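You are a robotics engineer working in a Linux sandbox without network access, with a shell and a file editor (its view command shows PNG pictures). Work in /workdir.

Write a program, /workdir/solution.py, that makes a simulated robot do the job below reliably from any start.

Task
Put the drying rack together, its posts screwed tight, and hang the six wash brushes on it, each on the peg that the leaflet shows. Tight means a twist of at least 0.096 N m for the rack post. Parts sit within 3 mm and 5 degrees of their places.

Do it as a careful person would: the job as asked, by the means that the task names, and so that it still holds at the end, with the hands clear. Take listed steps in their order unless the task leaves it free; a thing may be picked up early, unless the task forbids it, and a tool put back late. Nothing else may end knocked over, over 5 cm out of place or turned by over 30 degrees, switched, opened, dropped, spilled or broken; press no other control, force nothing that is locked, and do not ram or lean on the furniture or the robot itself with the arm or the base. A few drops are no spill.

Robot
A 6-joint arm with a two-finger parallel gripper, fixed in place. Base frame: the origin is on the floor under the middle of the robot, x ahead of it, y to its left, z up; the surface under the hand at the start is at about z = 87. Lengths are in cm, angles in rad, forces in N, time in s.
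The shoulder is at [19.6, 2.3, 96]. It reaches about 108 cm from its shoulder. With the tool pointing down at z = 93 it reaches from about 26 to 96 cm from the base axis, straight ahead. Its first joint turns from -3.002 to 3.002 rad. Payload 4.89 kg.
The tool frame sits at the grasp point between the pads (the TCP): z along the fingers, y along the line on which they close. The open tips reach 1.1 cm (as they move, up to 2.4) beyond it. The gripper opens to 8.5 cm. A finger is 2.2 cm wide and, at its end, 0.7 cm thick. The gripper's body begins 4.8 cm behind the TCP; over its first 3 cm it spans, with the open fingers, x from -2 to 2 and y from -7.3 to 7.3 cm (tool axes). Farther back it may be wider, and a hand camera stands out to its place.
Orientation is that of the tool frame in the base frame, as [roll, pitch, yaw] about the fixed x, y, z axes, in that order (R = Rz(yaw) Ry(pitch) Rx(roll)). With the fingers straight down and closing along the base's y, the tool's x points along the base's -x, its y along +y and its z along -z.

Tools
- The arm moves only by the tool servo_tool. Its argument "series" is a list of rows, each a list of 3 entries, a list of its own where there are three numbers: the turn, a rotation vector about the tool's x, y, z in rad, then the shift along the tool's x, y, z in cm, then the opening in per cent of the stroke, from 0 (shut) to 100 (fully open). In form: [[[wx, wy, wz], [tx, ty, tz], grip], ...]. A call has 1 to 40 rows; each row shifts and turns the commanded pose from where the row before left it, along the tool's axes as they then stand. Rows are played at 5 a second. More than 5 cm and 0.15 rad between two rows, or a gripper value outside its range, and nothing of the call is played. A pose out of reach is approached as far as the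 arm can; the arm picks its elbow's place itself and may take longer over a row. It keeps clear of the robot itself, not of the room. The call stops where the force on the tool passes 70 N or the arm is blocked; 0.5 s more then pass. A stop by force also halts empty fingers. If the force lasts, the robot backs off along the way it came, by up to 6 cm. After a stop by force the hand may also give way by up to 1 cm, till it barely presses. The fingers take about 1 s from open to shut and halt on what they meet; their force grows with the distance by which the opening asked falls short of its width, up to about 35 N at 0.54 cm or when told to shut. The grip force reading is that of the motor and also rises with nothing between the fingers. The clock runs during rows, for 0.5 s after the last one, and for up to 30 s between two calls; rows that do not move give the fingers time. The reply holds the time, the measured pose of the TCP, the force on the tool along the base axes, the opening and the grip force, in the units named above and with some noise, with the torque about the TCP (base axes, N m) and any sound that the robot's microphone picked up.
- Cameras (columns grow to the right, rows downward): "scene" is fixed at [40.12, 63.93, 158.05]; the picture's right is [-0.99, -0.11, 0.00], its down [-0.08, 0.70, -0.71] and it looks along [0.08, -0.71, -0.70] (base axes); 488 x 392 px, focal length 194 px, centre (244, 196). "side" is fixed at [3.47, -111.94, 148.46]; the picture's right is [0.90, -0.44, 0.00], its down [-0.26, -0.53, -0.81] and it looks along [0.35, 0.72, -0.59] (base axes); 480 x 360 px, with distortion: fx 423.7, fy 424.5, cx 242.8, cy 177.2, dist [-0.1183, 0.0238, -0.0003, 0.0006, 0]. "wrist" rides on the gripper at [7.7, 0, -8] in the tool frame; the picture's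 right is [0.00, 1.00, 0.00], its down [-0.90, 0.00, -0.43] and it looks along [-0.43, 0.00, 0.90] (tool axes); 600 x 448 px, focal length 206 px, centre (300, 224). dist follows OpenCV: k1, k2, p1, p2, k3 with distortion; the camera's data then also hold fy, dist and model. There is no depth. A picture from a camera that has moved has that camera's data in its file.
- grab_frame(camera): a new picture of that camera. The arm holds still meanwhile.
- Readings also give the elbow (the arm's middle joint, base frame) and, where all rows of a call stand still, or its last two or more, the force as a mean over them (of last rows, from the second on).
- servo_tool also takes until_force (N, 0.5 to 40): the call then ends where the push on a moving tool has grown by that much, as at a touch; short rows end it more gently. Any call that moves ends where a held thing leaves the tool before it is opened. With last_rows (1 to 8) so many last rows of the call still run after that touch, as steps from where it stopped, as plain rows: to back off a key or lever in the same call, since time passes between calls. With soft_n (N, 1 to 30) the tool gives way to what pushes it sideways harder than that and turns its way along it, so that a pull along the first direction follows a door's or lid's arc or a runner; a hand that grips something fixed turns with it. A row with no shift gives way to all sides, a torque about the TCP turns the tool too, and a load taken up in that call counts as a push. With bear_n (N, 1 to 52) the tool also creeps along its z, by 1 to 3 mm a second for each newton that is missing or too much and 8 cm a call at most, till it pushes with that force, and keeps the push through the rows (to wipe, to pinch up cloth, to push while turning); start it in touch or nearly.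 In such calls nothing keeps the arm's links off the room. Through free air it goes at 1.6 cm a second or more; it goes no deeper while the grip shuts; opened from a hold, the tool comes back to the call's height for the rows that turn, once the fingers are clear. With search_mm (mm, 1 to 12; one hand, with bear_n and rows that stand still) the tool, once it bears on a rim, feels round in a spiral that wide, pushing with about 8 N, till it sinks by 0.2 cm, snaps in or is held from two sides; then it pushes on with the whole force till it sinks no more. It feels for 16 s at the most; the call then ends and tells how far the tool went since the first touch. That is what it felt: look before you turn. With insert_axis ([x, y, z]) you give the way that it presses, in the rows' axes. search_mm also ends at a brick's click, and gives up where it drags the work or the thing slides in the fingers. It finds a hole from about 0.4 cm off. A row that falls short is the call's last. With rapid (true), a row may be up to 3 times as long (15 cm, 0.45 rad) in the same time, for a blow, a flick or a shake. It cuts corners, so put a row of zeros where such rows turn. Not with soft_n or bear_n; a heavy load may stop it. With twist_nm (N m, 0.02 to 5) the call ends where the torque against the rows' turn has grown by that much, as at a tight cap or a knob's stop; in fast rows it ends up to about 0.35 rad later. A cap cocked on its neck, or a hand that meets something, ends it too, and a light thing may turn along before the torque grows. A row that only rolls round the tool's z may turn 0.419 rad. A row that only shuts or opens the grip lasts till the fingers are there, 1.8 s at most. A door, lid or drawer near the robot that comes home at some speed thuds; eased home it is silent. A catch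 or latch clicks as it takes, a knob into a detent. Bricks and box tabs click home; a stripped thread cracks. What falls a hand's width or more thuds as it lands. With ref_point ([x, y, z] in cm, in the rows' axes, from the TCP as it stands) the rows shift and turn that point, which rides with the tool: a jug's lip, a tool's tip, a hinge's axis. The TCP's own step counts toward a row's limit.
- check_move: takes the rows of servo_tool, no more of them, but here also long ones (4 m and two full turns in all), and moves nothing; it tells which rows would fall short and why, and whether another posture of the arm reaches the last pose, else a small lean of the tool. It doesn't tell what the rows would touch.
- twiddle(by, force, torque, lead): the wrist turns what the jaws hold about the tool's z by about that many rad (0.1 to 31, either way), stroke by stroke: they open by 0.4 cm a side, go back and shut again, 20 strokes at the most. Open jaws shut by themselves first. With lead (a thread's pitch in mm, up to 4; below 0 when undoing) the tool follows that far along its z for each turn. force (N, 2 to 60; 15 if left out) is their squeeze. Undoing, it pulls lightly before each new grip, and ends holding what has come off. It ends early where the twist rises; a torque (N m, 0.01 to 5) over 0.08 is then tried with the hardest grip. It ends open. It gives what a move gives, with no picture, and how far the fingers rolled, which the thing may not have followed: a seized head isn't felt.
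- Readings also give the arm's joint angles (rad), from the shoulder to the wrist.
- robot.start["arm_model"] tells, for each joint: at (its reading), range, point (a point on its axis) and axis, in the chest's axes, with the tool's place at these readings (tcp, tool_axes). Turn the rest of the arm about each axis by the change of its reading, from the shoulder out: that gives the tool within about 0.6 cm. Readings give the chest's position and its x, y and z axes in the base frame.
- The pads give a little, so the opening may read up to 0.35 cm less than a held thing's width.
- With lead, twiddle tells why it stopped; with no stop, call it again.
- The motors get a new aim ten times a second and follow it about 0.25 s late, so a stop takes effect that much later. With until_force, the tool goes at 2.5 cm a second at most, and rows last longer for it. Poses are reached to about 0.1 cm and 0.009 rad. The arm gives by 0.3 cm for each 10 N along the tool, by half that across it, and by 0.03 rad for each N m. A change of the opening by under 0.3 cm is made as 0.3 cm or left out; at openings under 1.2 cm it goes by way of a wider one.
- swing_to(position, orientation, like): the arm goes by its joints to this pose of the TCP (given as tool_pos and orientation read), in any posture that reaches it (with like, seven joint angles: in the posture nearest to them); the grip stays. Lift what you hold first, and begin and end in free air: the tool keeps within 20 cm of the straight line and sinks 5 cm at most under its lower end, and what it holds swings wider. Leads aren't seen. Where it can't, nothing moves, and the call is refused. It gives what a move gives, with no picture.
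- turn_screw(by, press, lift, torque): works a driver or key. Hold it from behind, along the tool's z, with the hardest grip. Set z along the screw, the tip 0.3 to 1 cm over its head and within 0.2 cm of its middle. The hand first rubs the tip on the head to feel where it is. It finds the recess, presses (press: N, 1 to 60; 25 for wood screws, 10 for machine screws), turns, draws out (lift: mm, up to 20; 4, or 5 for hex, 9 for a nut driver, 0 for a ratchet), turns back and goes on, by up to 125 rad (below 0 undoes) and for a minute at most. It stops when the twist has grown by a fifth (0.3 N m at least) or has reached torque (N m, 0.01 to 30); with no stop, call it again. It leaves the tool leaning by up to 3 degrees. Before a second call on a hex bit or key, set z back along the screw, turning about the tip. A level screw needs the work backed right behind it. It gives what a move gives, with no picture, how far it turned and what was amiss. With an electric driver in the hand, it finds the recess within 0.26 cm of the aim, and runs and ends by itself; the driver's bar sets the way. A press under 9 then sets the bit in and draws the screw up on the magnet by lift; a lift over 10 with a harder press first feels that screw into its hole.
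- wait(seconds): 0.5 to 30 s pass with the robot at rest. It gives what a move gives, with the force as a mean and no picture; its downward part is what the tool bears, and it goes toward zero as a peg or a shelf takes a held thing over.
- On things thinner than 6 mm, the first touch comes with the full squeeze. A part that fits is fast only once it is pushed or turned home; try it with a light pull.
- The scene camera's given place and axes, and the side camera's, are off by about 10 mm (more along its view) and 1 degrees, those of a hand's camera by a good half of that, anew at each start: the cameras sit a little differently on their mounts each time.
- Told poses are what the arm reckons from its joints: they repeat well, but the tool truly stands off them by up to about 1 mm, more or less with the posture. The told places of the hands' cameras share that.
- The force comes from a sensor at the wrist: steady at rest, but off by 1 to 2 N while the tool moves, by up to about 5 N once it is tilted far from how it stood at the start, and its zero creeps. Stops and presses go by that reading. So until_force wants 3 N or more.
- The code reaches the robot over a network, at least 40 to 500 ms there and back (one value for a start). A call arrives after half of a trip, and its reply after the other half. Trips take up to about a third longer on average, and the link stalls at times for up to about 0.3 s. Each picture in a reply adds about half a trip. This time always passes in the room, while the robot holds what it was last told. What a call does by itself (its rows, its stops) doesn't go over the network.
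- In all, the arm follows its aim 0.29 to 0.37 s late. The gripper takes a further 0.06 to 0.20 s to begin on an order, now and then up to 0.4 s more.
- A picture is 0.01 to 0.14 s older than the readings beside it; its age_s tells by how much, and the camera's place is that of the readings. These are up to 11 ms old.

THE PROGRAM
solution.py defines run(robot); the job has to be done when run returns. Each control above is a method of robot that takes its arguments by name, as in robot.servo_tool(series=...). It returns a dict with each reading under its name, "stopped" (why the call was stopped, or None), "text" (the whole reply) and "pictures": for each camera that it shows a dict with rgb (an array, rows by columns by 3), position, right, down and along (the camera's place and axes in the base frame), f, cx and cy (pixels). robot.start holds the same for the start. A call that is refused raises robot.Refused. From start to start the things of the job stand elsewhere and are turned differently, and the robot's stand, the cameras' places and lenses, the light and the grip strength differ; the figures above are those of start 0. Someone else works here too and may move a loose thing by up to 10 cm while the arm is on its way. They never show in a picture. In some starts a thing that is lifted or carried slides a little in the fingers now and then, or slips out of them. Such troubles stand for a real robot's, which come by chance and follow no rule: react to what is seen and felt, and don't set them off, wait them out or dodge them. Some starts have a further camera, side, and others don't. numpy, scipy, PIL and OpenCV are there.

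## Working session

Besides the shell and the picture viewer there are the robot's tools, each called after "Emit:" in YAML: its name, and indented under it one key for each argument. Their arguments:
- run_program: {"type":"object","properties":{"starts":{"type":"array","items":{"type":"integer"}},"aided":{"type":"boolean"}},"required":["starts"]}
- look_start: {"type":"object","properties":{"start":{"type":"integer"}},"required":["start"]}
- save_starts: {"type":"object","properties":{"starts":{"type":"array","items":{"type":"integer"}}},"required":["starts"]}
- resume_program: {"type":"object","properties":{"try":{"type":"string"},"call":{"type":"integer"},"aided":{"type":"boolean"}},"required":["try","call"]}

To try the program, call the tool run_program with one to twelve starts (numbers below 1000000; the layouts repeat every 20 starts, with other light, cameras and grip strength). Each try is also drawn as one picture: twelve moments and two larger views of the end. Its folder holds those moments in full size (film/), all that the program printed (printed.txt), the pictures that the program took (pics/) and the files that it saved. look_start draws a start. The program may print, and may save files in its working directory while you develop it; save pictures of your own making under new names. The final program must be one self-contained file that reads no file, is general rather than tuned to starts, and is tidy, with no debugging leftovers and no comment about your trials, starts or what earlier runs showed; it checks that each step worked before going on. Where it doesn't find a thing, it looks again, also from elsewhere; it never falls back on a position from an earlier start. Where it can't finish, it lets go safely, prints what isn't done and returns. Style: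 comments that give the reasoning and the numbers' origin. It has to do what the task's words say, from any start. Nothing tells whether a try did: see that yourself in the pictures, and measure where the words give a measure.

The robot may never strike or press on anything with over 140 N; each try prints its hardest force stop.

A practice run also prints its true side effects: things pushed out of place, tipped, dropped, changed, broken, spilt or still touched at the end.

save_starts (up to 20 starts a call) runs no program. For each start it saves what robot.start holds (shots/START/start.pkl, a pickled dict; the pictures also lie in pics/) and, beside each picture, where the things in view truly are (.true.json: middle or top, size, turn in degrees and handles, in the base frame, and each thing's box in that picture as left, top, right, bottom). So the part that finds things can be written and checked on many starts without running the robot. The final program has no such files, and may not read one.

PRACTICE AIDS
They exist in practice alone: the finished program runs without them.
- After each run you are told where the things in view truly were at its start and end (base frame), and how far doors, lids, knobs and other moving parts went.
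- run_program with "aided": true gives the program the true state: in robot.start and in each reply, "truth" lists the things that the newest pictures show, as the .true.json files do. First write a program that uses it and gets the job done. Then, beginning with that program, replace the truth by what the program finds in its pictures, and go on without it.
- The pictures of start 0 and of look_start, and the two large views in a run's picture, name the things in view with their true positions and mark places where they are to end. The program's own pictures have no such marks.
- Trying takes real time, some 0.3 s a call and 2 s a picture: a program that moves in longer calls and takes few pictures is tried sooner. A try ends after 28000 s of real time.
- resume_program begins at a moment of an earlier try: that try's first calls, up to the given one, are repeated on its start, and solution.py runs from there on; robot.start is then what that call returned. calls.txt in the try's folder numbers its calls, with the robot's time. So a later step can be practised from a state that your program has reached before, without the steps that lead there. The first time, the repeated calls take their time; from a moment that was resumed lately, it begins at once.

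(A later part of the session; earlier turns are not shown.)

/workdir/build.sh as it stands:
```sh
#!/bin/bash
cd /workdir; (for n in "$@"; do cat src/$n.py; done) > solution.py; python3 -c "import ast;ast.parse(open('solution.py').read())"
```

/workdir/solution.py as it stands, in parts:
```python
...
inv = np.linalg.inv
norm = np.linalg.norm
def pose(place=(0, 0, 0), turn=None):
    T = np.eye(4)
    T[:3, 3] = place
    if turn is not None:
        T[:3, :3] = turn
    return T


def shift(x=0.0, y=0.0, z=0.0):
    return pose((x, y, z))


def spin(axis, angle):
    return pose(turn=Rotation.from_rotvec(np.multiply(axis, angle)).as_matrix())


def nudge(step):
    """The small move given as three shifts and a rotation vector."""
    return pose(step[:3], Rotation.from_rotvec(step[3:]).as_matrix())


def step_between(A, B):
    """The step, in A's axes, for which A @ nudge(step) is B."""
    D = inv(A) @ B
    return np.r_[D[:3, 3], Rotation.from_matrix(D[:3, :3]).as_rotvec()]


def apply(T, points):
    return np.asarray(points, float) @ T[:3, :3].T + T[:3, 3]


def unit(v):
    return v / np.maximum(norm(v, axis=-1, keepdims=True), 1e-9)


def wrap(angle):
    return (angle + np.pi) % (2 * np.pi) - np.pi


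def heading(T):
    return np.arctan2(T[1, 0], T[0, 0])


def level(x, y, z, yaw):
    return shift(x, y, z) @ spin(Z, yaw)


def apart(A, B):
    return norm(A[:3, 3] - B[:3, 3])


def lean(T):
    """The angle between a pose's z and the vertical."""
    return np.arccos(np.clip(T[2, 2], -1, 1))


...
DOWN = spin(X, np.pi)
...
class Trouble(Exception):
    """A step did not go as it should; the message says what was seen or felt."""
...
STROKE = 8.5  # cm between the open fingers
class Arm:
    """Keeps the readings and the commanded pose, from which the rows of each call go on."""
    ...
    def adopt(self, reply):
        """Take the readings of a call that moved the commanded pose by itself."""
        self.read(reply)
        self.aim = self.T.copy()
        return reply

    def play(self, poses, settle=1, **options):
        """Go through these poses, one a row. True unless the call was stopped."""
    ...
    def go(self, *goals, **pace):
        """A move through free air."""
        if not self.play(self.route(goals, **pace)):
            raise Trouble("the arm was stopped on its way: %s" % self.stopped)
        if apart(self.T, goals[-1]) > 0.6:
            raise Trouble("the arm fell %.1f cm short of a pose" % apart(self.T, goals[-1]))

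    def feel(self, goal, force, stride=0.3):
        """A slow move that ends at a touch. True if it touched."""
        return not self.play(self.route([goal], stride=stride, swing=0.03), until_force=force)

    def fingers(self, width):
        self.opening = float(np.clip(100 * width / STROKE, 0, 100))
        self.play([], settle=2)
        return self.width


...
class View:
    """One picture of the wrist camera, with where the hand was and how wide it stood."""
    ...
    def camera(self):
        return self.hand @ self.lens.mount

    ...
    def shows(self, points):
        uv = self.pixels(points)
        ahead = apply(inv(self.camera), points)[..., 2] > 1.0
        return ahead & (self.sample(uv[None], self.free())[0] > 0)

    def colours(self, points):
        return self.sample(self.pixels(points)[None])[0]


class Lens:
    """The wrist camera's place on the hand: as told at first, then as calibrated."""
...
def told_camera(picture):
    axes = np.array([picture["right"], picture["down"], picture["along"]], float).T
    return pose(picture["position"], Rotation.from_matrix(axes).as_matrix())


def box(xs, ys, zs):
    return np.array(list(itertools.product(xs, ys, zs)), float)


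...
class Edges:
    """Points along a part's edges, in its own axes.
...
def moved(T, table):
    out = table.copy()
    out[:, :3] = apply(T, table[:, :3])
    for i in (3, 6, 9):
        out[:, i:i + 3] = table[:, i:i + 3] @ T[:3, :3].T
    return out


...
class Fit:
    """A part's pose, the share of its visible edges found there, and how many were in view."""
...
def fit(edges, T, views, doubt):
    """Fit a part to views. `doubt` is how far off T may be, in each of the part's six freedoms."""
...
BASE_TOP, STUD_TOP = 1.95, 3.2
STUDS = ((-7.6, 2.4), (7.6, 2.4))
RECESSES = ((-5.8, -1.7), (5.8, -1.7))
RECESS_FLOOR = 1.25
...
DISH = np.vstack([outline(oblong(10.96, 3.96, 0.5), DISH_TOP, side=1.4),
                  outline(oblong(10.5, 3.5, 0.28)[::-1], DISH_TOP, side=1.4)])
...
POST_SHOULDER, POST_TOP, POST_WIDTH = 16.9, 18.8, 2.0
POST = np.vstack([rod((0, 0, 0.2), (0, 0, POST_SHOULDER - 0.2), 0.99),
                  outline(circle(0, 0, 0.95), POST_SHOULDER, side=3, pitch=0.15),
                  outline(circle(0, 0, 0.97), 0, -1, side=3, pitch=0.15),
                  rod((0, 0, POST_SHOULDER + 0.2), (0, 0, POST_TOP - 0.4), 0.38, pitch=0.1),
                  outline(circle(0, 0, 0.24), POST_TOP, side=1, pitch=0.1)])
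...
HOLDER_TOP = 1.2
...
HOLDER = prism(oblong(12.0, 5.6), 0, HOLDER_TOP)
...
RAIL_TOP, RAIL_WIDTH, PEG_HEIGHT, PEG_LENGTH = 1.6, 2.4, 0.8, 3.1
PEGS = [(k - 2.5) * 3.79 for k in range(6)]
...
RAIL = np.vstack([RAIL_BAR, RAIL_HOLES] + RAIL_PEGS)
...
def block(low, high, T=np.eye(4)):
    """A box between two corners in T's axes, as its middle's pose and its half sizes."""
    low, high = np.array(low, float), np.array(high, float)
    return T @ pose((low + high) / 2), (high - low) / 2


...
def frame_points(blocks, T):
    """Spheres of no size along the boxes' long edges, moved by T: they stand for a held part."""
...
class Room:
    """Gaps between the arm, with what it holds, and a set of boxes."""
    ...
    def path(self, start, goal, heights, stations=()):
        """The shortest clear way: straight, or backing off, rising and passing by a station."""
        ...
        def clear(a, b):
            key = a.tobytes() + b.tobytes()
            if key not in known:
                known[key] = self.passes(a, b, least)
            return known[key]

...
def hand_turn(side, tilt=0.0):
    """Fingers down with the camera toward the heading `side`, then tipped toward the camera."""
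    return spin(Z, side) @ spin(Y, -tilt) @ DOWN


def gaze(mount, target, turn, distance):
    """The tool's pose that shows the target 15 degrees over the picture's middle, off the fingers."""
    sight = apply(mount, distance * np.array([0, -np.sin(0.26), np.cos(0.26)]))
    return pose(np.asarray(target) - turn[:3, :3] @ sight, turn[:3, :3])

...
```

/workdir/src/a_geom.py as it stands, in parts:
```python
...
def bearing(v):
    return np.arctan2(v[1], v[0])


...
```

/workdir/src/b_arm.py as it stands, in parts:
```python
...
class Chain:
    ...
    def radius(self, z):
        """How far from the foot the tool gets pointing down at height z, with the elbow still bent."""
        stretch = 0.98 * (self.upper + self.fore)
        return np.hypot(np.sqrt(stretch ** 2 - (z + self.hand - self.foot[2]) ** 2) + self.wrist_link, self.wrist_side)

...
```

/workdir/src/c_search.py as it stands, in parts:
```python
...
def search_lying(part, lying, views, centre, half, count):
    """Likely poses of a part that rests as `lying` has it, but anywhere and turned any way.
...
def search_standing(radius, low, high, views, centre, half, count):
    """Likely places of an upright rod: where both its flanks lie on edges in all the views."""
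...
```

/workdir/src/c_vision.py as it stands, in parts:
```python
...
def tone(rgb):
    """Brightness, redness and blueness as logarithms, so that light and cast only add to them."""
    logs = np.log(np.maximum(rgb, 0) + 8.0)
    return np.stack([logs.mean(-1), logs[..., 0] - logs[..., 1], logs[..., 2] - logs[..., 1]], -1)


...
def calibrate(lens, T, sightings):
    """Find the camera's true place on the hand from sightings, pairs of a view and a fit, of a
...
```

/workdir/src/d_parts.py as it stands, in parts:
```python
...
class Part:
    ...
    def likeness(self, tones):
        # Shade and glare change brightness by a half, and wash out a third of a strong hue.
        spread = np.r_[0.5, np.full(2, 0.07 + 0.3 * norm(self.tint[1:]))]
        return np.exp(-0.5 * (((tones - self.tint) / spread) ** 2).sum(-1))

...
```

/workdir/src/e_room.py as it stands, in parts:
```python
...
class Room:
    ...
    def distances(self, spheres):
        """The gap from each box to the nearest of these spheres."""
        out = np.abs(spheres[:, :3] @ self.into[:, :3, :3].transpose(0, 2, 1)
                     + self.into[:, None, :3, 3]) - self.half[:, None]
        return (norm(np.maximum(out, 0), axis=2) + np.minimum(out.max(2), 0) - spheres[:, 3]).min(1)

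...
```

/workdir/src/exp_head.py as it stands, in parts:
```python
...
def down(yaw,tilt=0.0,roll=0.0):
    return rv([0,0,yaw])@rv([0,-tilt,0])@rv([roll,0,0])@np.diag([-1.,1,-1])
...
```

```bash
cd /workdir; cat > src/f_bench.py <<'E'


# ---------------------------------------------------------------------------------------------
# The bench: what is known to be where, how to get about, and how to look for things.
# ---------------------------------------------------------------------------------------------
# Doubts of a pose: sideways and up in cm, tilt and turn in rad.
KNOWN = (0.4, 0.0, 0.0, 0.04)
SEATED = (0.3, 0.3, 0.04, 0.03)


class Thing:
    def __init__(self, part):
        self.part = part
        self.T = None  # where it was last seen
        self.lost = True  # it isn't known to be there now
        self.seat = None  # its pose in the base's axes, once it is in place


class Bench:
    def __init__(self, robot):
        self.robot, self.arm = robot, Arm(robot)
        self.lens = None
        self.base, self.rail, self.holder = Thing(BASE), Thing(RAIL), Thing(HOLDER)
        self.dishes, self.posts = [Thing(DISH), Thing(DISH)], [Thing(POST), Thing(POST)]
        self.brushes = [Thing(part) for part in BRUSHES]
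        self.things = [self.base, self.holder, *self.dishes, *self.posts, self.rail, *self.brushes]
        self.held = self.grip = self.hold = None  # the thing in the hand, and the tool in its axes
        # The desk's axes are those of the base as first found, with y toward the leaflet. Until
        # then the whole table counts as filled to the leaflet's height, 26.5 cm.
        self.desk = shift(z=87.0)
        self.fixtures = [block((-200, -200, -50), (200, 200, 27.5), self.desk)]

    @property
    def table(self):
        return self.desk[2, 3]

    def inward(self, place):
        """The heading from a place to the arm's foot: the camera's easiest side."""
        return bearing(self.arm.chain.foot[:2] - place[:2])

    # Getting about.

    def blocks(self, *without):
        return [one for thing in self.things if thing.T is not None and thing not in without
                for one in thing.part.blocks(thing.T)]

    def room(self, *without, width=None, loaded=True):
        load = frame_points(self.held.part.blocks(inv(self.hold))) if self.held and loaded else None
        return Room(self.arm, self.fixtures + self.blocks(self.held, *without), load, width)

    def way_to(self, goal):
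        foot = self.arm.chain.foot
        middle = bearing(goal[:3, 3] + self.arm.aim[:3, 3] - 2 * foot)
        stations = [apply(self.desk, (0, -12, 0))[:2], foot[:2] + 50 * np.array([np.cos(middle), np.sin(middle)])]
        return self.room().path(self.arm.aim, goal, self.table + np.array([6, 8, 11, 15, 20, 25, 31]), stations)

    def travel(self, goal, **pace):
        way = self.way_to(goal)
        if way is None:
            raise Trouble("no clear way leads to %s" % np.round(goal[:3, 3]))
        self.arm.go(*way, **pace)

    # Looking.

    def snap(self):
        picture = self.robot.grab_frame(camera="wrist")["pictures"]["wrist"]
        if self.lens is None:
            self.lens = Lens(inv(self.arm.T) @ told_camera(picture))
        # The picture's axes are given more finely than the tool's angles.
        hand = pose(self.arm.T[:3, 3], (told_camera(picture) @ inv(self.lens.told))[:3, :3])
        if self.held:
            self.held.T = hand @ inv(self.hold)
        return View(picture, hand, self.arm.width, self.lens)

    def look(self, target, distance, sides, tilt=0.0, most=1):
        """Views of a place from the first `most` of these sides that the arm can get to. The
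        sides count from the inward one; where the arm is too short, the hand leans outward."""
        views, inward = [], self.inward(target)
        for side in sides:
            room = self.room()
            poses = (gaze(self.lens.mount, target, spin(apply(spin(Z, inward), Y), away) @ hand_turn(inward + side, tilt), distance)
                     for away in (0.0, 0.2, 0.4, 0.6))
            ways = (self.way_to(T) for T in poses if room.gap(T, shift(z=-2) @ T) > 2.0)
            way = next((way for way in ways if way), None)
            if way:
                self.arm.go(*way)
                views.append(self.snap())
            if len(views) == most:
                break
        return views

    def measure(self, thing, T, views, doubt, pivot=None):
        """Fit a thing near T. The doubt holds about its middle, or in the axes of a given pivot."""
        part, own = thing.part, [thing]
        table = part.edges.table
        if thing is self.base:
            own += [post for post in self.posts if post.seat is not None]
            table = np.vstack([table] + [moved(post.seat, POST.edges.table) for post in own[1:]])
        if pivot is None:
            pivot, doubt = pose(part.middle, T[:3, :3].T), np.array(doubt)[[0, 0, 1, 2, 2, 3]]
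        screens = self.blocks(*own, *(other for other in self.things if other.lost))
        views = [view.behind(screens) for view in views]
        found = fit(Edges(moved(inv(pivot), table)), T @ pivot, views, doubt)
        found.T = found.T @ inv(pivot)
        paint = apply(found.T, part.paint)
        agree = np.concatenate([part.likeness(tone(view.colours(paint)) - view.wood)[view.shows(paint)] for view in views])
        found.likeness = agree.mean() if len(agree) >= 4 else 1.0
        return found

    def settle(self, thing, T):
        """Note where a thing is; what sits on the base goes with it."""
        thing.T, thing.lost = T, False
        for other in self.things:
            if thing is self.base and other.seat is not None:
                other.T = T @ other.seat

    def plausible(self, thing, T):
        """Not in the place of its twin, and not one of the leaflet's drawings."""
        middle = apply(T, thing.part.middle)
        x, y, _ = apply(inv(self.desk), middle)
        twins = [other for other in self.things if other.part is thing.part and other is not thing and not other.lost]
        return (-55 < x < 35 and -35 < y < (8 if abs(x) < 20 else 28)
                and all(norm(apply(twin.T, twin.part.middle) - middle) > 1.5 for twin in twins))

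    def spot(self, thing, views, centre, half, rests, doubt=KNOWN):
        """The fits that a search of these views leads to, best first. A rest of None is upright."""
        guesses = []
        for rest in rests:
            if rest is None:
                places = search_standing(0.99, self.table + 4, self.table + 16, views, centre, half, 8)
                guesses += [shift(x, y, self.table + HOLDER_TOP) for x, y in places]
            else:
                guesses += search_lying(thing.part, shift(z=self.table) @ rest, views, centre, half, 6)
        fits = [self.measure(thing, T, views, doubt) for T in guesses if self.plausible(thing, T)]
        return sorted(fits, key=lambda found: -found.merit)

    # Finding the desk, and the camera's true place.

    def sight_base(self, view, centre, half):
        """The base as one view shows it, while the camera's place is still in doubt."""
        fits = []
        for T in search_lying(BASE, shift(z=self.table), [view], centre, half, 4):
            T = self.measure(self.base, T, [view], (1.2, 2.0, 0.015, 0.03)).T
            fits.append(self.measure(self.base, T, [view], (0.1, 0.1, 0.1, 0.01, 0.01, 0.01), np.eye(4)))
        return max([found for found in fits if found.count > 200], key=lambda found: found.merit, default=Fit(None))

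    def sweep(self, direction):
        """A view outward from 48 cm off the foot, high over whatever stands on the table."""
        foot = self.arm.chain.foot
        place = (foot[0] + 48 * np.cos(direction), foot[1] + 48 * np.sin(direction), self.table + 31)
        way = self.way_to(pose(place, hand_turn(direction + np.pi, -0.2)[:3, :3]))
        if way:
            self.arm.go(*way)
        return self.snap() if way else None

    def find_desk(self):
        foot = self.arm.chain.foot
        first = bearing(self.arm.T[:3, 3] - foot)
        for swing in (0.0, 0.5, -0.5, 1.0, -1.0, 1.5, -1.5, 2.0, -2.0):
            view = self.sweep(first + swing)
            if view is None:
                continue
            eye, along = view.camera[:3, 3], view.camera[:3, 2]
            found = self.sight_base(view, eye + along * (self.table - eye[2]) / along[2], 45)
            if found.good:
                view = self.sweep(bearing(found.T[:3, 3] - foot)) or view
                found = self.sight_base(view, found.T[:3, 3], 20)
            if found.merit > 0.6:
                break
        else:
            raise Trouble("the rack's base is nowhere to be seen")
        # Bare table shows in front of the base, and the leaflet behind it.
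        T = level(*found.T[:2, 3], self.table, heading(found.T))
        patch = box(np.linspace(-12, 12, 25), np.linspace(-20, -7, 14), (0,))

        def woodiness(desk):
            places = apply(desk, patch)
            hue = (tone(view.colours(places)) - view.wood)[view.shows(places), 1:]
            return np.sum(norm(hue, axis=1) < 0.07) / max(len(hue), 20)

        self.set_desk(max((T, T @ spin(Z, np.pi)), key=woodiness))
        self.settle(self.base, T)

    def set_desk(self, desk):
        """Box in the table, the wall and the leaflet, which leans back at 53 degrees from just
        behind the base. Until the survey, all beside the base counts as high as a post."""
        self.desk = desk
        self.fixtures = [block((-200, -32, -50), (200, 40, 0), desk), block((-200, 28, 0), (200, 60, 100), desk),
                         block((-27, 0, -20), (27, 36, 0), desk @ shift(y=6) @ spin(X, np.radians(53))),
                         block((-55, -14, 0), (-16, 30, 20.5), desk)]

    def calibrate_camera(self):
        """Sight the base from several sides, tilts and distances; far first, in case of error."""
        sightings = []
        for distance, tilt, sides, most in ((32, 0.0, (0, 1.6, -1.6, 0.9, -0.9), 3), (28, 0.45, (0.3, -0.8, 1.2), 1),
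                                            (18, 0.0, (-1.2, 1.2, 0, 2.0, -2.0), 2), (18, 0.45, (0.8, -0.5, 0), 1),
                                            (20, -0.25, (0, 0.8, -0.8), 1)):
            views = self.look(apply(self.desk, (0, -3, 1)) + self.base.T[:3, 3] - self.desk[:3, 3], distance, sides, tilt, most)
            sightings += [(view, self.sight_base(view, self.base.T[:3, 3], 16)) for view in views]
            sightings = [(view, found) for view, found in sightings if found.merit > 0.6]
            if len(sightings) >= 3:
                T, agreeing = calibrate(self.lens, level(*sightings[-1][1].T[:2, 3], self.table, heading(sightings[-1][1].T)), sightings)
                self.settle(self.base, T)
                self.desk = shift(z=T[2, 3] - self.table) @ self.desk
                sightings = [(view, fit(BASE.edges, T, [view], (0.3, 0.3, 0.3, 0.005, 0.005, 0.01))) for view, _ in sightings]
        self.lens.doubt_px = 4
        sightings = [(view, fit(BASE.edges, self.base.T, [view], (0.2, 0.2, 0.2, 0.005, 0.005, 0.005))) for view, _ in sightings]
        sightings = [(view, found) for view, found in sightings if found.merit > 0.6]
        T, agreeing = calibrate(self.lens, self.base.T, sightings) if len(sightings) >= 5 else (None, 0)
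        if agreeing < 5:
            raise Trouble("only %d views of the base agree" % agreeing)
        self.settle(self.base, T)
        self.set_desk(T if T[:3, 1] @ self.desk[:3, 1] > 0 else T @ spin(Z, np.pi))

    def overview(self, side=0.0):
        """Views of the desk's middle and of its left, from 40 cm and from the front."""
        views = []
        for place, swing in (((-2, -10, 0), 0.0), ((-26, -8, 0), 0.0), ((-18, -6, 0), -1.0)):
            target = apply(self.desk, place)
            front = wrap(heading(self.desk) - np.pi / 2 - self.inward(target)) + swing + side
            views += self.look(target, 40, (front, front + 0.5, front - 0.5, 0.0))
        return views

    def survey(self):
        views, centre = self.overview(), apply(self.desk, (-12, -8, 0))
        for thing in self.things[1:]:
            rests = ([None] if thing in self.posts else [shift(z=ON_REST)] if thing in self.brushes else thing.part.rests[:1])
            fits = self.spot(thing, views, centre, 36, rests)
            if fits and fits[0].good:
                self.settle(thing, fits[0].T)
        rest = [block(*bar, brush.T) for brush in self.brushes if not brush.lost for bar in REST_BARS]
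        if not any(post.lost for post in self.posts):
            # Behind the posts, 6 cm or more from them, stands a jar that is 18 cm high.
            behind = max(apply(inv(self.desk), post.T[:3, 3])[1] for post in self.posts) + 5.0
            self.fixtures[-1] = block((-55, behind, 0), (-22, 30, 18.2), self.desk)
        self.fixtures += rest

    def find(self, thing):
        """Look for a thing that isn't where it was: first round there, then all over the desk."""
        part = thing.part
        rests = [shift(z=z) @ rest for rest in part.rests for z in (0.0, 1.3)] + [None] * (part is POST)
        for attempt in range(4):
            if attempt % 2 == 0 and thing.T is not None:
                centre, half = np.r_[apply(thing.T, part.middle)[:2], self.table], 22
                views = self.look(centre, 34, np.array([0, 1.0, -1.0, 0.5, -0.5]) + 0.6 * attempt, 0.2, 2)
            else:
                centre, half = apply(self.desk, (-10, -5, 0)), 42
                views = self.overview(0.35 * (attempt - 1))
            fits = self.spot(thing, views, centre, half, rests, (0.6, 0.8, 0.1, 0.05)) if views else []
            for guess in [found for found in fits if found.merit > 0.3][:2]:
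                close = self.look(apply(guess.T, part.middle), 22, (0.8, -0.8, 0, 1.6, -1.6), 0.2, 2)
                found = self.measure(thing, guess.T, views + close, (0.5, 0.8, 0.2, 0.05))
                if close and found.good and self.measure(thing, found.T, close, (0.1, 0.1, 0.02, 0.01)).good:
                    return self.settle(thing, self.levelled(thing, found, close).T)
        raise Trouble("the %s is nowhere to be seen" % part.name)

    def levelled(self, thing, found, views):
        """The same fit with the thing lying flat or standing upright, unless that fits worse."""
        for rest in [np.eye(4), *thing.part.rests]:
            up = found.T[:3, :3] @ rest[2, :3]
            middle = pose(apply(found.T, thing.part.middle))
            T = middle @ spin(unit(np.cross(up, Z)), np.arccos(np.clip(up[2], -1, 1))) @ inv(middle) @ found.T
            flat = self.measure(thing, T, views, (0.15, 0.15, 0.0, 0.02))
            if up[2] > 0.9 and flat.merit > self.measure(thing, found.T, views, (0.05, 0.05, 0.01, 0.01)).merit - 0.04:
                return flat
        return found
E
cat > src/g_job.py <<'E'


# ---------------------------------------------------------------------------------------------
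# The job.
# ---------------------------------------------------------------------------------------------
TWIST = 0.15  # N m
HANGING = pose(turn=np.c_[Z, -X, -Y])  # a brush with its eye up and its flat side to the front
PEG_MIDDLE = PEG_LENGTH / 2


def raised(T, height):
    return shift(z=height) @ T


class Job(Bench):
    # Taking, carrying and letting go.

    def choose(self, thing, grips, berths):
        """The freest grip at the thing's place that also serves at one of the berths. A berth is
        a list of poses that the thing is to go through."""
        rooms = {opening: self.room(thing, width=opening) for opening in {grip.opening for grip in grips}}
        ranked = [(min(rooms[grip.opening].gap(thing.T @ grip.T, thing.T @ grip.T @ shift(z=-grip.clear)), 0.7) - 0.001 * k, grip)
                  for k, grip in enumerate(grips)]
        free = [grip for gap, grip in sorted(ranked, key=lambda pair: -pair[0]) if gap > 0]
        if not free:
            raise Trouble("the fingers can't get at the %s" % thing.part.name)
        return next((grip for grip in free if self.berth_for(thing, grip, grip.T, berths) is not None), free[0])

    def berth_for(self, thing, grip, hold, berths):
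        room = self.room(thing, width=grip.opening, loaded=False)
        return next((k for k, berth in enumerate(berths) if room.gap(*(T @ hold for T in berth)) > 0), None)

    def take(self, thing, berths, grips=None):
        """Grip a thing, after a last look at it from just above."""
        if thing.lost:
            self.find(thing)
        grip = self.choose(thing, grips or thing.part.grips, berths)
        if abs(self.arm.width - grip.opening) > 0.25:
            self.arm.fingers(grip.opening)
        self.travel(thing.T @ grip.T @ shift(z=-grip.clear))
        found = self.measure(thing, thing.T, [self.snap()], KNOWN)
        if not found.good:
            thing.lost = True
            raise Trouble("the %s is not where it was" % thing.part.name)
        self.settle(thing, found.T)
        at = thing.T @ grip.T
        self.arm.go(at @ shift(z=1.2 - grip.clear), stride=1.0)
        thing.lost = True  # until it is in the hand: a grip that fails may well shift it
        if self.arm.feel(at, 6.0, stride=0.5):
            raise Trouble("the fingers met something %.1f cm before the %s" % (apart(self.arm.T, at), thing.part.name))
        if abs(self.arm.fingers(grip.shut) - grip.width) > 0.35:
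            width = self.arm.width
            self.arm.fingers(grip.opening)
            raise Trouble("the fingers shut to %.1f cm on the %s" % (width, thing.part.name))
        self.held, self.grip, self.hold = thing, grip, inv(thing.T) @ self.arm.T
        thing.lost = False

    def lift(self, height):
        self.arm.go(raised(self.arm.aim, height), stride=0.7)

    def let_go(self, away=None):
        """Open, and draw the fingers back: along themselves, unless another way is given."""
        thing, grip = self.held, self.grip
        thing.T = self.arm.T @ inv(self.hold)
        self.held = None
        self.arm.fingers(grip.opening)
        self.arm.go(self.arm.aim @ shift(z=-grip.clear) if away is None else pose(away) @ self.arm.aim, stride=1.0)

    def regard_held(self, view):
        """See how the thing sits in the fingers: it can slide along the pads and turn between them."""
        pads = self.hold @ shift(z=1.5)
        for doubt in ((0.25, 0.06, 0.25, 0.006, 0.03, 0.01), (1.2, 0.1, 1.2, 0.015, 0.25, 0.02)):
            found = self.measure(self.held, view.hand @ inv(self.hold), [view], doubt, pads)
            if doubt[0] < 1 or found.merit > best.merit + 0.03:
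                best = found
        if not best.good:
            raise Trouble("the %s can't be made out in the fingers" % self.held.part.name)
        self.held.T, self.hold = best.T, inv(best.T) @ view.hand

    def regard_host(self, host, view):
        found = self.measure(host, host.T, [view], KNOWN if host is self.base else (0.15, 0.1, 0.04, 0.01))
        if not found.good:
            self.base.lost = True
            raise Trouble("the %s is not where it was" % host.part.name)
        self.settle(host, found.T)

    def bring(self, thing, host, seats, stand_offs, lift, by_way_of=None):
        """Bring a thing to the last stand-off before one of its seats on the host, and return that
        seat. At each stand-off one view shows both the thing and the host, so that errors of the
        camera and of the arm cancel."""
        def berths():
            return [[host.T @ shift(*offset) @ seat for offset in [*stand_offs, (0, 0, 0)]] for seat in seats]

        if self.base.lost:
            self.find(self.base)
        if not self.held:
            self.take(thing, berths())
            self.lift(lift)
            if by_way_of:
                by_way_of()
        k = self.berth_for(thing, self.grip, self.hold, berths())
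        if k is None:
            self.set_down(lambda T: any(self.berth_for(thing, grip, grip.T, berths()) is not None
                                        and self.room(thing, width=grip.opening, loaded=False).gap(T @ grip.T) > 0.5
                                        for grip in thing.part.grips[:2] + thing.part.grips[12:13]))
            raise Trouble("the %s has to be taken another way" % thing.part.name)
        for stage in [*range(len(stand_offs)), len(stand_offs) - 1, len(stand_offs) - 1]:
            self.travel(berths()[k][stage] @ self.hold)
            view = self.snap()
            self.regard_held(view)
            self.regard_host(host, view)
            error = step_between(berths()[k][stage], thing.T)
            if stage == len(stand_offs) - 1 and norm(error[:3]) < 0.25 and norm(error[3:]) < 0.03:
                break
        self.arm.go(berths()[k][-2] @ self.hold, stride=0.5)
        return seats[k]

    def set_down(self, serves=lambda T: True):
        """Lay the held thing on a free patch of table, in a pose that serves."""
        thing, room = self.held, self.room()
        rests = [rest @ flip for rest in thing.part.rests[:1] for flip in (np.eye(4),)]
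        for x, y, yaw, rest in itertools.product((0, -5, 5, -10, 10), (-13, -17, -10), ROUND, rests):
            T = self.desk @ level(x, y, 0, yaw + np.pi / 2) @ pose(-apply(rest, thing.part.middle) * (1, 1, 0)) @ rest
            if room.gap(raised(T, 0.2) @ self.hold, raised(T, 3) @ self.hold) > 1.0 and serves(T):
                self.travel(raised(T, 3) @ self.hold)
                self.arm.feel(raised(T, -0.5) @ self.hold, 4.0)
                thing.lost = True
                return self.let_go()
        raise Trouble("there is no room to lay the %s down" % thing.part.name)

    def offset(self, host, seat):
        """Where the held thing is, from its seat, in the host's axes."""
        return (inv(host.T) @ self.arm.T @ inv(self.hold))[:3, 3] - seat[:3, 3]

    def lower(self, host, seat, enough, hard):
        """Lower the held thing onto its seat, by feel. If it stops higher than `enough`, it rests
        on a rim: then feel round for the way in if `hard`, or else take it up again."""
        start = self.arm.aim
        self.arm.feel(host.T @ raised(seat, -0.3) @ self.hold, 4.0, stride=0.2)
        if self.offset(host, seat)[2] > enough and hard:
            self.arm.play([], settle=8, bear_n=10, search_mm=4, insert_axis=(-self.arm.aim[2, :3]).tolist())
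        high = self.offset(host, seat)[2]
        if high > enough:
            self.arm.go(start, stride=0.5)
            raise Trouble("the %s stopped %.1f cm over its seat" % (self.held.part.name, high))

    def confirm(self, thing, seat, views, doubt=SEATED, slack=0.25):
        """Check in these views that a thing is on its seat on the base."""
        base = self.measure(self.base, self.base.T, views, KNOWN)
        if base.good:
            self.settle(self.base, base.T)
        found = self.measure(thing, self.base.T @ seat, views, doubt)
        error = step_between(self.base.T @ seat @ pose(thing.part.middle), found.T @ pose(thing.part.middle))
        if not found.good or norm(error[:3]) > slack or norm(error[3:]) > 0.08:
            thing.seat, thing.lost = None, True
            raise Trouble("the %s is not seen in its place" % thing.part.name)
        thing.seat = seat
        self.settle(thing, found.T)

    def next_of(self, twins, seat):
        """The one of two like things that is in the hand, or else loose and nearest to a seat."""
        loose = [thing for thing in twins if thing.seat is None]
        return min(loose, key=lambda thing: -1 if thing is self.held else 1e3 if thing.lost else apart(thing.T, self.base.T @ seat))

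    @staticmethod
    def taken(twins, seat):
        return any(thing.seat is not None and apart(thing.seat, seat) < 1 for thing in twins)

    # The base.

    def best_stand(self, sliding):
        """The nearest place for the base where it faces the front, is clear of the other things,
        and has its studs within the reach of a hand that points down."""
        base, chain = self.base, self.arm.chain
        now = inv(self.desk) @ base.T
        facing = abs(heading(now)) < 0.6
        room = self.room(base, *(thing for thing in self.things if thing.seat is not None), loaded=False)
        reach = chain.radius(self.table + STUD_TOP + POST_SHOULDER - 1.0)

        def cost(T):
            short = max(norm(apply(self.desk @ T, (*stud, 0))[:2] - chain.foot[:2]) for stud in STUDS) - reach
            return apart(T, now) + 10 * abs(np.sin(heading(T) - heading(now))) + 20 * max(short, 0)

        def gap(T):
            return room.distances(frame_points(BASE.blocks(self.desk @ T)[:1]))[3:].min()

        # The leaflet may stand askew by a quarter: the more to a side, the more to the front.
        stands = [level(x, y, 0, yaw) for x in np.arange(-10, 11.0) for y in np.arange(-14, 0.1, 0.5)
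                  for yaw in np.arange(-3, 4) * 0.1 if y <= -0.25 * abs(x) - 12.2 * abs(yaw) - 0.4]
        least = min(0.7, gap(now))
        for T in sorted(stands + [now] * bool(facing), key=cost):
            between = [now @ nudge(step_between(now, T) * s) for s in np.linspace(0, 1, 8)[1:-1]] if sliding else []
            if T is now or (gap(T) > 0.7 and all(gap(step) > least - 0.1 for step in between)):
                return None if T is now or (facing and cost(now) - cost(T) < 10) else self.desk @ T
        return None if facing else base.T @ spin(Z, np.pi)

    def turn_base(self):
        """The brushes can't be hung from the leaflet's side, so the recesses must face the front."""
        base = self.base
        if base.lost:
            self.find(base)
        if self.held is not base and base.T[:3, 1] @ self.desk[:3, 1] > 0.8:
            return
        goal = self.best_stand(False)
        if not self.held:
            self.take(base, [[raised(goal, 3.5), goal]])
            self.lift(3.7)
        self.travel(raised(goal, 3.7) @ self.hold, stride=1.5, swing=0.08)
        self.arm.feel(raised(goal, -0.6) @ self.hold, 12.0)
        self.let_go()
        self.sight_moved_base()

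    def draw_base(self):
        """Slide the base, with its dishes, nearer if a stud is out of reach."""
        base = self.base
        for _ in range(3):
            if base.lost:
                self.find(base)
            goal = self.best_stand(True)
            if goal is None:
                return
            for dish in self.dishes:
                dish.T = None  # the fingers go inside them
            try:
                self.take(base, [[goal]], FILLED_BASE_GRIPS)
            finally:
                self.settle(base, base.T)
            self.arm.feel(goal @ self.hold, 30.0, stride=0.5)
            self.let_go()
            self.sight_moved_base()

    def sight_moved_base(self):
        self.settle(self.base, level(*self.base.T[:2, 3], self.table, heading(self.base.T)))
        views = self.look(self.base.T[:3, 3], 20, (0, 0.8, -0.8))
        found = self.measure(self.base, self.base.T, views, (1.0, 0, 0, 0.08)) if views else Fit(None)
        self.base.lost = not found.good
        if found.good:
            self.settle(self.base, found.T)

    # The parts, in the leaflet's order.

    def put_dish(self, recess, hard):
        seat = shift(*recess, RECESS_FLOOR)
        if self.taken(self.dishes, seat):
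            return
        dish = self.next_of(self.dishes, seat)
        seats = [seat, seat @ spin(Z, np.pi)]
        if dish.T is not None and dish.T[:3, 0] @ self.base.T[:3, 0] < 0:
            seats.reverse()
        seat = self.bring(dish, self.base, seats, [(0, 0, 1.6)], 2.0)
        self.lower(self.base, seat, 0.3, hard)
        self.let_go()
        self.confirm(dish, seat, [self.snap()])

    def put_post(self, stud, hard):
        seat = shift(*stud, BASE_TOP)
        if self.taken(self.posts, seat):
            return
        post = self.next_of(self.posts, seat)
        # Unscrewed, the post rests 0.45 cm over its seat; on top of the stud it would be 1.25.
        self.lower(self.base, self.bring(post, self.base, [seat @ spin(Z, turn - np.pi / 2) for turn in ROUND], [(0, 0, 2.2)], 3.0), 0.8, hard)
        upright = self.base.T @ raised(seat, 0.45)
        top = upright @ spin(Z, self.inward(upright[:3, 3]) - heading(upright)) @ POST.grips[0].T
        if lean(self.arm.T @ DOWN) < 0.04:
            self.held = None
            self.arm.fingers(2.8)
            self.arm.go(pose(np.r_[top[:2, 3], self.arm.aim[2, 3]], top[:3, :3]), stride=0.5)
        else:
            self.let_go()
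            post.T = upright
            self.travel(raised(top, 8))
            self.arm.feel(top, 6.0, stride=0.5)
        post.T, post.lost = upright, True
        self.screw(post)
        self.arm.fingers(3.6)
        self.arm.go(raised(self.arm.aim, 8), stride=1.5)
        post.T = self.base.T @ seat
        views = self.look(apply(post.T, (0, 0, 11)), 22, (0, 0.8, -0.8), -0.6)
        self.confirm(post, seat, views, (0.2, 0.6, 0.02, 0.0), 0.27)

    def screw(self, post):
        """The thread has about four turns of 1 mm; a call rolls up to three."""
        for _ in range(4):
            self.arm.adopt(self.robot.twiddle(by=18, force=25, torque=TWIST, lead=1.0))
            self.arm.opening = 100 * self.arm.width / STROKE
            if self.arm.stopped and "torque asked" in self.arm.stopped:
                return
        raise Trouble("the post does not come tight")

    def put_rail(self, hard):
        rail, seat = self.rail, shift(0, STUDS[0][1], BASE_TOP + POST_SHOULDER)
        if rail.seat is not None:
            return
        self.bring(rail, self.base, [seat], [(0, -4.0, 2.8), (0, 0, 2.8)], 2.0, lambda: self.pass_low(shift(0, -11, 2.5)))
        self.lower(self.base, seat, 0.25, hard)
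        self.let_go()
        self.confirm(rail, seat, [self.snap()])

    def pass_low(self, place):
        """Go first, low, to the free table in front of the base, where a slip does least harm."""
        if lean(self.held.T) < 0.3:
            way = self.way_to(self.base.T @ place @ self.hold)
            if way and self.room().gap(way[-1]) > 0.5:
                self.arm.go(*way)

    def hang_brush(self, k, hard):
        brush, rail = self.brushes[k], self.rail
        if brush.seat is not None:
            return
        seat = shift(PEGS[k], -RAIL_HALF - PEG_MIDDLE, PEG_HEIGHT) @ HANGING
        self.bring(brush, rail, [seat], [(0, -3.6, 0), (0, -2.5, 0)], 2.0,
                   lambda: self.pass_low(level(PEGS[k] / 2, -7.0, 3.0, np.pi / 2)))
        start = self.arm.aim
        if self.arm.feel(rail.T @ seat @ self.hold, 3.0, stride=0.2) and abs(self.offset(rail, seat)[1]) > 0.25:
            self.arm.go(start, stride=0.5)
            raise Trouble("the %s met the peg's knob" % brush.part.name)
        # The eye is 0.29 cm wider than the peg's shank: lower it until it all but hangs.
        self.arm.go(raised(self.arm.aim, -0.22), stride=0.1)
        self.let_go(-4.0 * rail.T[:3, 1])
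        self.confirm(brush, inv(self.base.T) @ raised(rail.T @ seat, -0.29), [self.snap()], (0.4, 0.2, 0.06, 0.1), 0.6)

    # Carrying on after trouble.

    def recover(self):
        """Note if the held thing is gone, and bring empty fingers clear."""
        if self.held and self.arm.width < self.grip.width - 0.35 or self.held and "left the tool" in (self.arm.stopped or ""):
            self.held.T, self.held.lost = self.arm.T @ inv(self.hold), True
            self.held = None
        if not self.held:
            room = self.room()
            if room.gap(self.arm.aim) < 1.0 and room.gap(self.arm.aim @ shift(z=-5)) > -50:
                self.arm.go(self.arm.aim @ shift(z=-5), stride=1.0)

    def attempt(self, name, step):
        for count in range(8):
            try:
                if count:
                    self.recover()
                step(count)
                return True
            except Trouble as trouble:
                print("%s: %s" % (name, trouble))
        return False

    def work(self):
        steps = [("find the desk", lambda n: (self.find_desk(), self.calibrate_camera())), ("survey", lambda n: self.survey()),
                 ("turn the base", lambda n: self.turn_base())]
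        steps += [("put in a dish", lambda n, recess=recess: self.put_dish(recess, n > 0)) for recess in RECESSES]
        steps += [("draw the base near", lambda n: self.draw_base())]
        steps += [("screw on a post", lambda n, stud=stud: self.put_post(stud, n > 0)) for stud in STUDS[::-1]]
        steps += [("put on the rail", lambda n: self.put_rail(n > 0))]
        steps += [("hang the " + part.name, lambda n, k=k: self.hang_brush(k, n > 0)) for k, part in enumerate(BRUSHES)]
        for name, step in steps:
            if not self.attempt(name, step):
                print("not done:", name)
                return
        self.look(apply(self.base.T, (0, 0, 12)), 30, [wrap(heading(self.base.T) - np.pi / 2 - self.inward(self.base.T[:3, 3])) + s for s in (0, 0.4, -0.4)], -0.6)


def run(robot):
    Job(robot).work()
E
cat > src/x_dev.py <<'E'


import pickle, time as _time
np.set_printoptions(precision=3, suppress=True, linewidth=220)
LOG = []
def _dev():
    global run
    calls = [0]
    class Spy:
        def __init__(self, robot):
            self._r = robot; self.start = robot.start; self.Refused = robot.Refused
        def __getattr__(self, name):
            f = getattr(self._r, name)
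            def g(**k):
                r = f(**k); calls[0] += 1
                if r.get('truth') is not None: Spy.truth = r['truth']
                if name != 'grab_frame':
                    odd = [(a, str(b)[:120]) for a, b in r.items() if not a.startswith('stopped') and a not in ('text','pictures','truth','time','tool_pos','orientation','contact_force','ft_torque','grip_width','finger_force','joint angles','elbow','chest position','chest axes',"joints allow a turn about the tool's z of") and 'mean' not in a]
                    print('    #%d %s t%.0f' % (calls[0], name[:5], r['time']), len(k.get('series', [])), {a: b for a, b in k.items() if a != 'series'} or '', r['tool_pos'], 'F', r['contact_force'], 'w', r['grip_width'], (r.get('stopped') or '')[:70], odd or '')
                return r
            return g
    Spy.truth = None
    snap, measure, attempt, offset = Bench.snap, Bench.measure, Job.attempt, Job.offset
    def snap2(self):
        v = snap(self); v.n = len(LOG); v.truth = Spy.truth
        LOG.append(dict(call=calls[0], jpg=cv2.imencode('.png', v.rgb.astype(np.uint8))[1], f=v.f, centre=v.centre, hand=v.hand, width=v.width, truth=Spy.truth, mount=self.lens.mount, told=self.lens.told,
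                        state=[(t.T, t.lost, t.seat) for t in self.things], desk=self.desk, fixtures=list(self.fixtures), held=self.things.index(self.held) if self.held else None, hold=self.hold,
                        grip=vars(self.grip) if self.grip else None, doubt_px=self.lens.doubt_px))
        print('    #%d view %d' % (calls[0], v.n))
        return v
    def measure2(self, thing, T, views, doubt, pivot=None):
        f = measure(self, thing, T, views, doubt, pivot)
        if not quiet[0]:
            print('      fit %s v%s s%.2f l%.2f n%d' % (thing.part.name, [v.n for v in views], f.support, f.likeness, f.count), 'step', step_between(T, f.T), 'mid', apply(f.T, thing.part.middle))
        return f
    quiet = [0]
    def hush(name):
        old = getattr(Bench, name)
        def new(self, *a, **k):
            quiet[0] += 1; t0 = _time.process_time()
            try: r = old(self, *a, **k)
            finally: quiet[0] -= 1
            rs = r if isinstance(r, list) else [r]
            print('      %s %s cpu %.1f' % (name, a[0].part.name if name == 'spot' else '', _time.process_time() - t0), *['[%s s%.2f l%.2f n%d]' % (f.T[:3, 3].round(1), f.support, f.likeness, f.count) for f in rs[:3] if f.T is not None])
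            return r
        setattr(Bench, name, new)
    hush('spot'); hush('sight_base')
    def attempt2(self, name, step):
        print('==', name, '#%d' % calls[0], 'cpu %.0f' % _time.process_time())
        r = attempt(self, name, step)
        if name.startswith('find'): print('   mount', step_between(self.lens.told, self.lens.mount), 'desk', self.desk[:3, 3], np.degrees(heading(self.desk)))
        return r
    def offset2(self, host, seat):
        o = offset(self, host, seat); print('      offset', o); return o
    Bench.snap, Bench.measure, Job.attempt, Job.offset = snap2, measure2, attempt2, offset2
    plain = run
    def run(robot):
        try: plain(Spy(robot))
        finally: pickle.dump(LOG, open('log.pkl', 'wb'))
_dev()
E
cat > dev.sh <<'E'
#!/bin/bash
cd /workdir; ./build.sh a_geom b_arm c_vision c_search d_parts e_room f_bench g_job x_dev "$@"
E
chmod +x dev.sh; ./dev.sh; python3 -m pyflakes solution.py 2>/dev/null | head; wc solution.py
```

```text
 1650 10373 82029 solution.py
```

Emit:
run_program:
  starts: [0]
  aided: true

```text
start 0: the program ran to its end; ended at 336 s after 115 calls; force stops 3, the hardest at 97 N; side effects: br post0 is still touched; br post1 is still touched; picture: runs/015_start0/film.png
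truly, at the start (base frame, cm): drying rack base middle [46.4, -61.9, 88.6], turned -89.0 degrees; drip dish middle [36.7, -56.6, 87.8], turned -89.0 degrees; drip dish middle [36.4, -69.5, 87.8], turned -88.0 degrees; peg rail middle [27.7, -60.9, 87.8], turned -86.0 degrees; red wash brush middle [30.3, -35.8, 88.5], turned -87.0 degrees; yellow wash brush middle [29.9, -23.5, 88.5], turned -87.0 degrees; green wash brush middle [31.1, -44.0, 88.5], turned -87.0 degrees; blue wash brush middle [30.5, -27.6, 88.5], turned -87.0 degrees; white wash brush middle [31.3, -39.8, 88.5], turned -87.0 degrees; black wash brush middle [31.1, -31.6, 88.5], turned -87.0 degrees; rack post middle [47.8, -29.8, 97.6], turned -86.0 degrees; rack post middle [48.2, -36.2, 97.6], turned -86.0 degrees; brush rest middle [31.4, -33.7, 87.6], turned -87.0 degrees; post holder middle [48.0, -33.0, 88.1], turned -86.0 degrees; lid middle [62.0, -29.0, 103.7], turned -180.0 degrees
truly, at the end (base frame, cm): drying rack base middle [47.3, -62.7, 89.0], turned -93.0 degrees; drip dish middle [45.3, -68.5, 89.4], turned -93.0 degrees; drip dish middle [45.8, -56.9, 89.8], turned -92.0 degrees; peg rail middle [27.7, -60.9, 87.8], turned -86.0 degrees; red wash brush middle [30.3, -35.8, 88.5], turned -87.0 degrees; yellow wash brush middle [29.9, -23.5, 88.5], turned -87.0 degrees; green wash brush middle [31.1, -44.0, 88.5], turned -87.0 degrees; blue wash brush middle [30.5, -27.6, 88.5], turned -87.0 degrees; white wash brush middle [31.3, -39.8, 88.5], turned -87.0 degrees; black wash brush middle [31.1, -31.6, 88.5], turned -87.0 degrees; rack post middle [48.7, -69.1, 104.1], turned 101.0 degrees; rack post middle [49.5, -70.8, 98.5], turned 94.0 degrees; drying rack leaflet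 middle [64.0, -57.5, 100.3], turned -90.0 degrees; dropper middle [40.0, -83.0, 87.7], turned -160.0 degrees; art cupboard drawer middle [42.7, -55.0, 73.9], slid to 0.0 (shut 0.0, open 44.5); post holder middle [48.0, -33.0, 88.1], turned -86.0 degrees
truly, parts that move: art cupboard drawer slides from 0 (shut) to 445 (open) mm: 0 at the start, 0 to 0 on the way, 0 at the end
0.56 n241 step [ 0.113  0.176 -0.276 -0.004  0.002 -0.   ] mid [ 49.106 -69.614  98.041]
screw on a post: the post is not seen in its place
    #103 servo t313 21  [47.76, -29.85, 111.27] F [0.1, -0.4, -0.2] w 3.65  
    #104 view 32
      fit post v[32] s0.73 l0.61 n235 step [ 0.013 -0.011  0.    -0.    -0.     0.   ] mid [ 47.801 -29.807  97.567]
    #105 servo t314 3  [47.74, -29.85, 110.04] F [0.1, -0.1, 0.4] w 3.65  
    #106 servo t318 15 {'until_force': 6.0} [47.77, -29.89, 103.19] F [0.5, 0.0, 0.7] w 3.65  
    #107 servo t320 2  [47.77, -29.89, 103.2] F [0.6, 0.1, 1.0] w 2.0  
    #108 servo t322 6  [47.79, -29.85, 106.17] F [0.7, 0.0, -0.8] w 2.0  
    #109 servo t329 31  [48.83, -68.73, 109.67] F [-2.6, 19.8, 61.6] w 2.03  
screw on a post: the arm fell 3.6 cm short of a pose
    #110 servo t330 3  [48.87, -68.73, 109.67] F [-2.0, 8.3, 5.4] w 2.0 stopped in row 2: the force on the tool passed its limit at 97 N (the  [('stops so far', '1, the hardest at 97 N')]
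screw on a post: the arm was stopped on its way: stopped in row 2: the force on the tool passed its limit at 97 N (the readings are from after the stop); the commanded pose is now the measured one
    #111 servo t331 3  [48.87, -68.98, 109.69] F [-4.5, 21.1, 64.3] w 2.12  [('stops so far', '1, the hardest at 97 N')]
screw on a post: the arm fell 3.6 cm short of a pose
    #112 servo t332 3  [48.88, -68.85, 109.68] F [-2.0, 8.9, 5.9] w 2.0 stopped in row 2: the force on the tool passed its limit at 89 N (the  [('stops so far', '2, the hardest at 97 N')]
screw on a post: the arm was stopped on its way: stopped in row 2: the force on the tool passed its limit at 89 N (the readings are from after the stop); the commanded pose is now the measured one
    #113 servo t334 3  [48.86, -69.15, 109.67] F [-5.2, 20.2, 63.6] w 2.2  [('stops so far', '2, the hardest at 97 N')]
screw on a post: the arm fell 3.5 cm short of a pose
    #114 servo t334 3  [48.88, -69.01, 109.7] F [-2.5, 9.9, 6.3] w 2.03 stopped in row 2: the force on the tool passed its limit at 94 N (the  [('stops so far', '3, the hardest at 97 N')]
screw on a post: the arm was stopped on its way: stopped in row 2: the force on the tool passed its limit at 94 N (the readings are from after the stop); the commanded pose is now the measured one
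    #115 servo t336 3  [48.95, -69.16, 109.68] F [-4.8, 20.4, 65.7] w 2.15  [('stops so far', '3, the hardest at 97 N')]
screw on a post: the arm fell 3.5 cm short of a pose
not done: screw on a post
```

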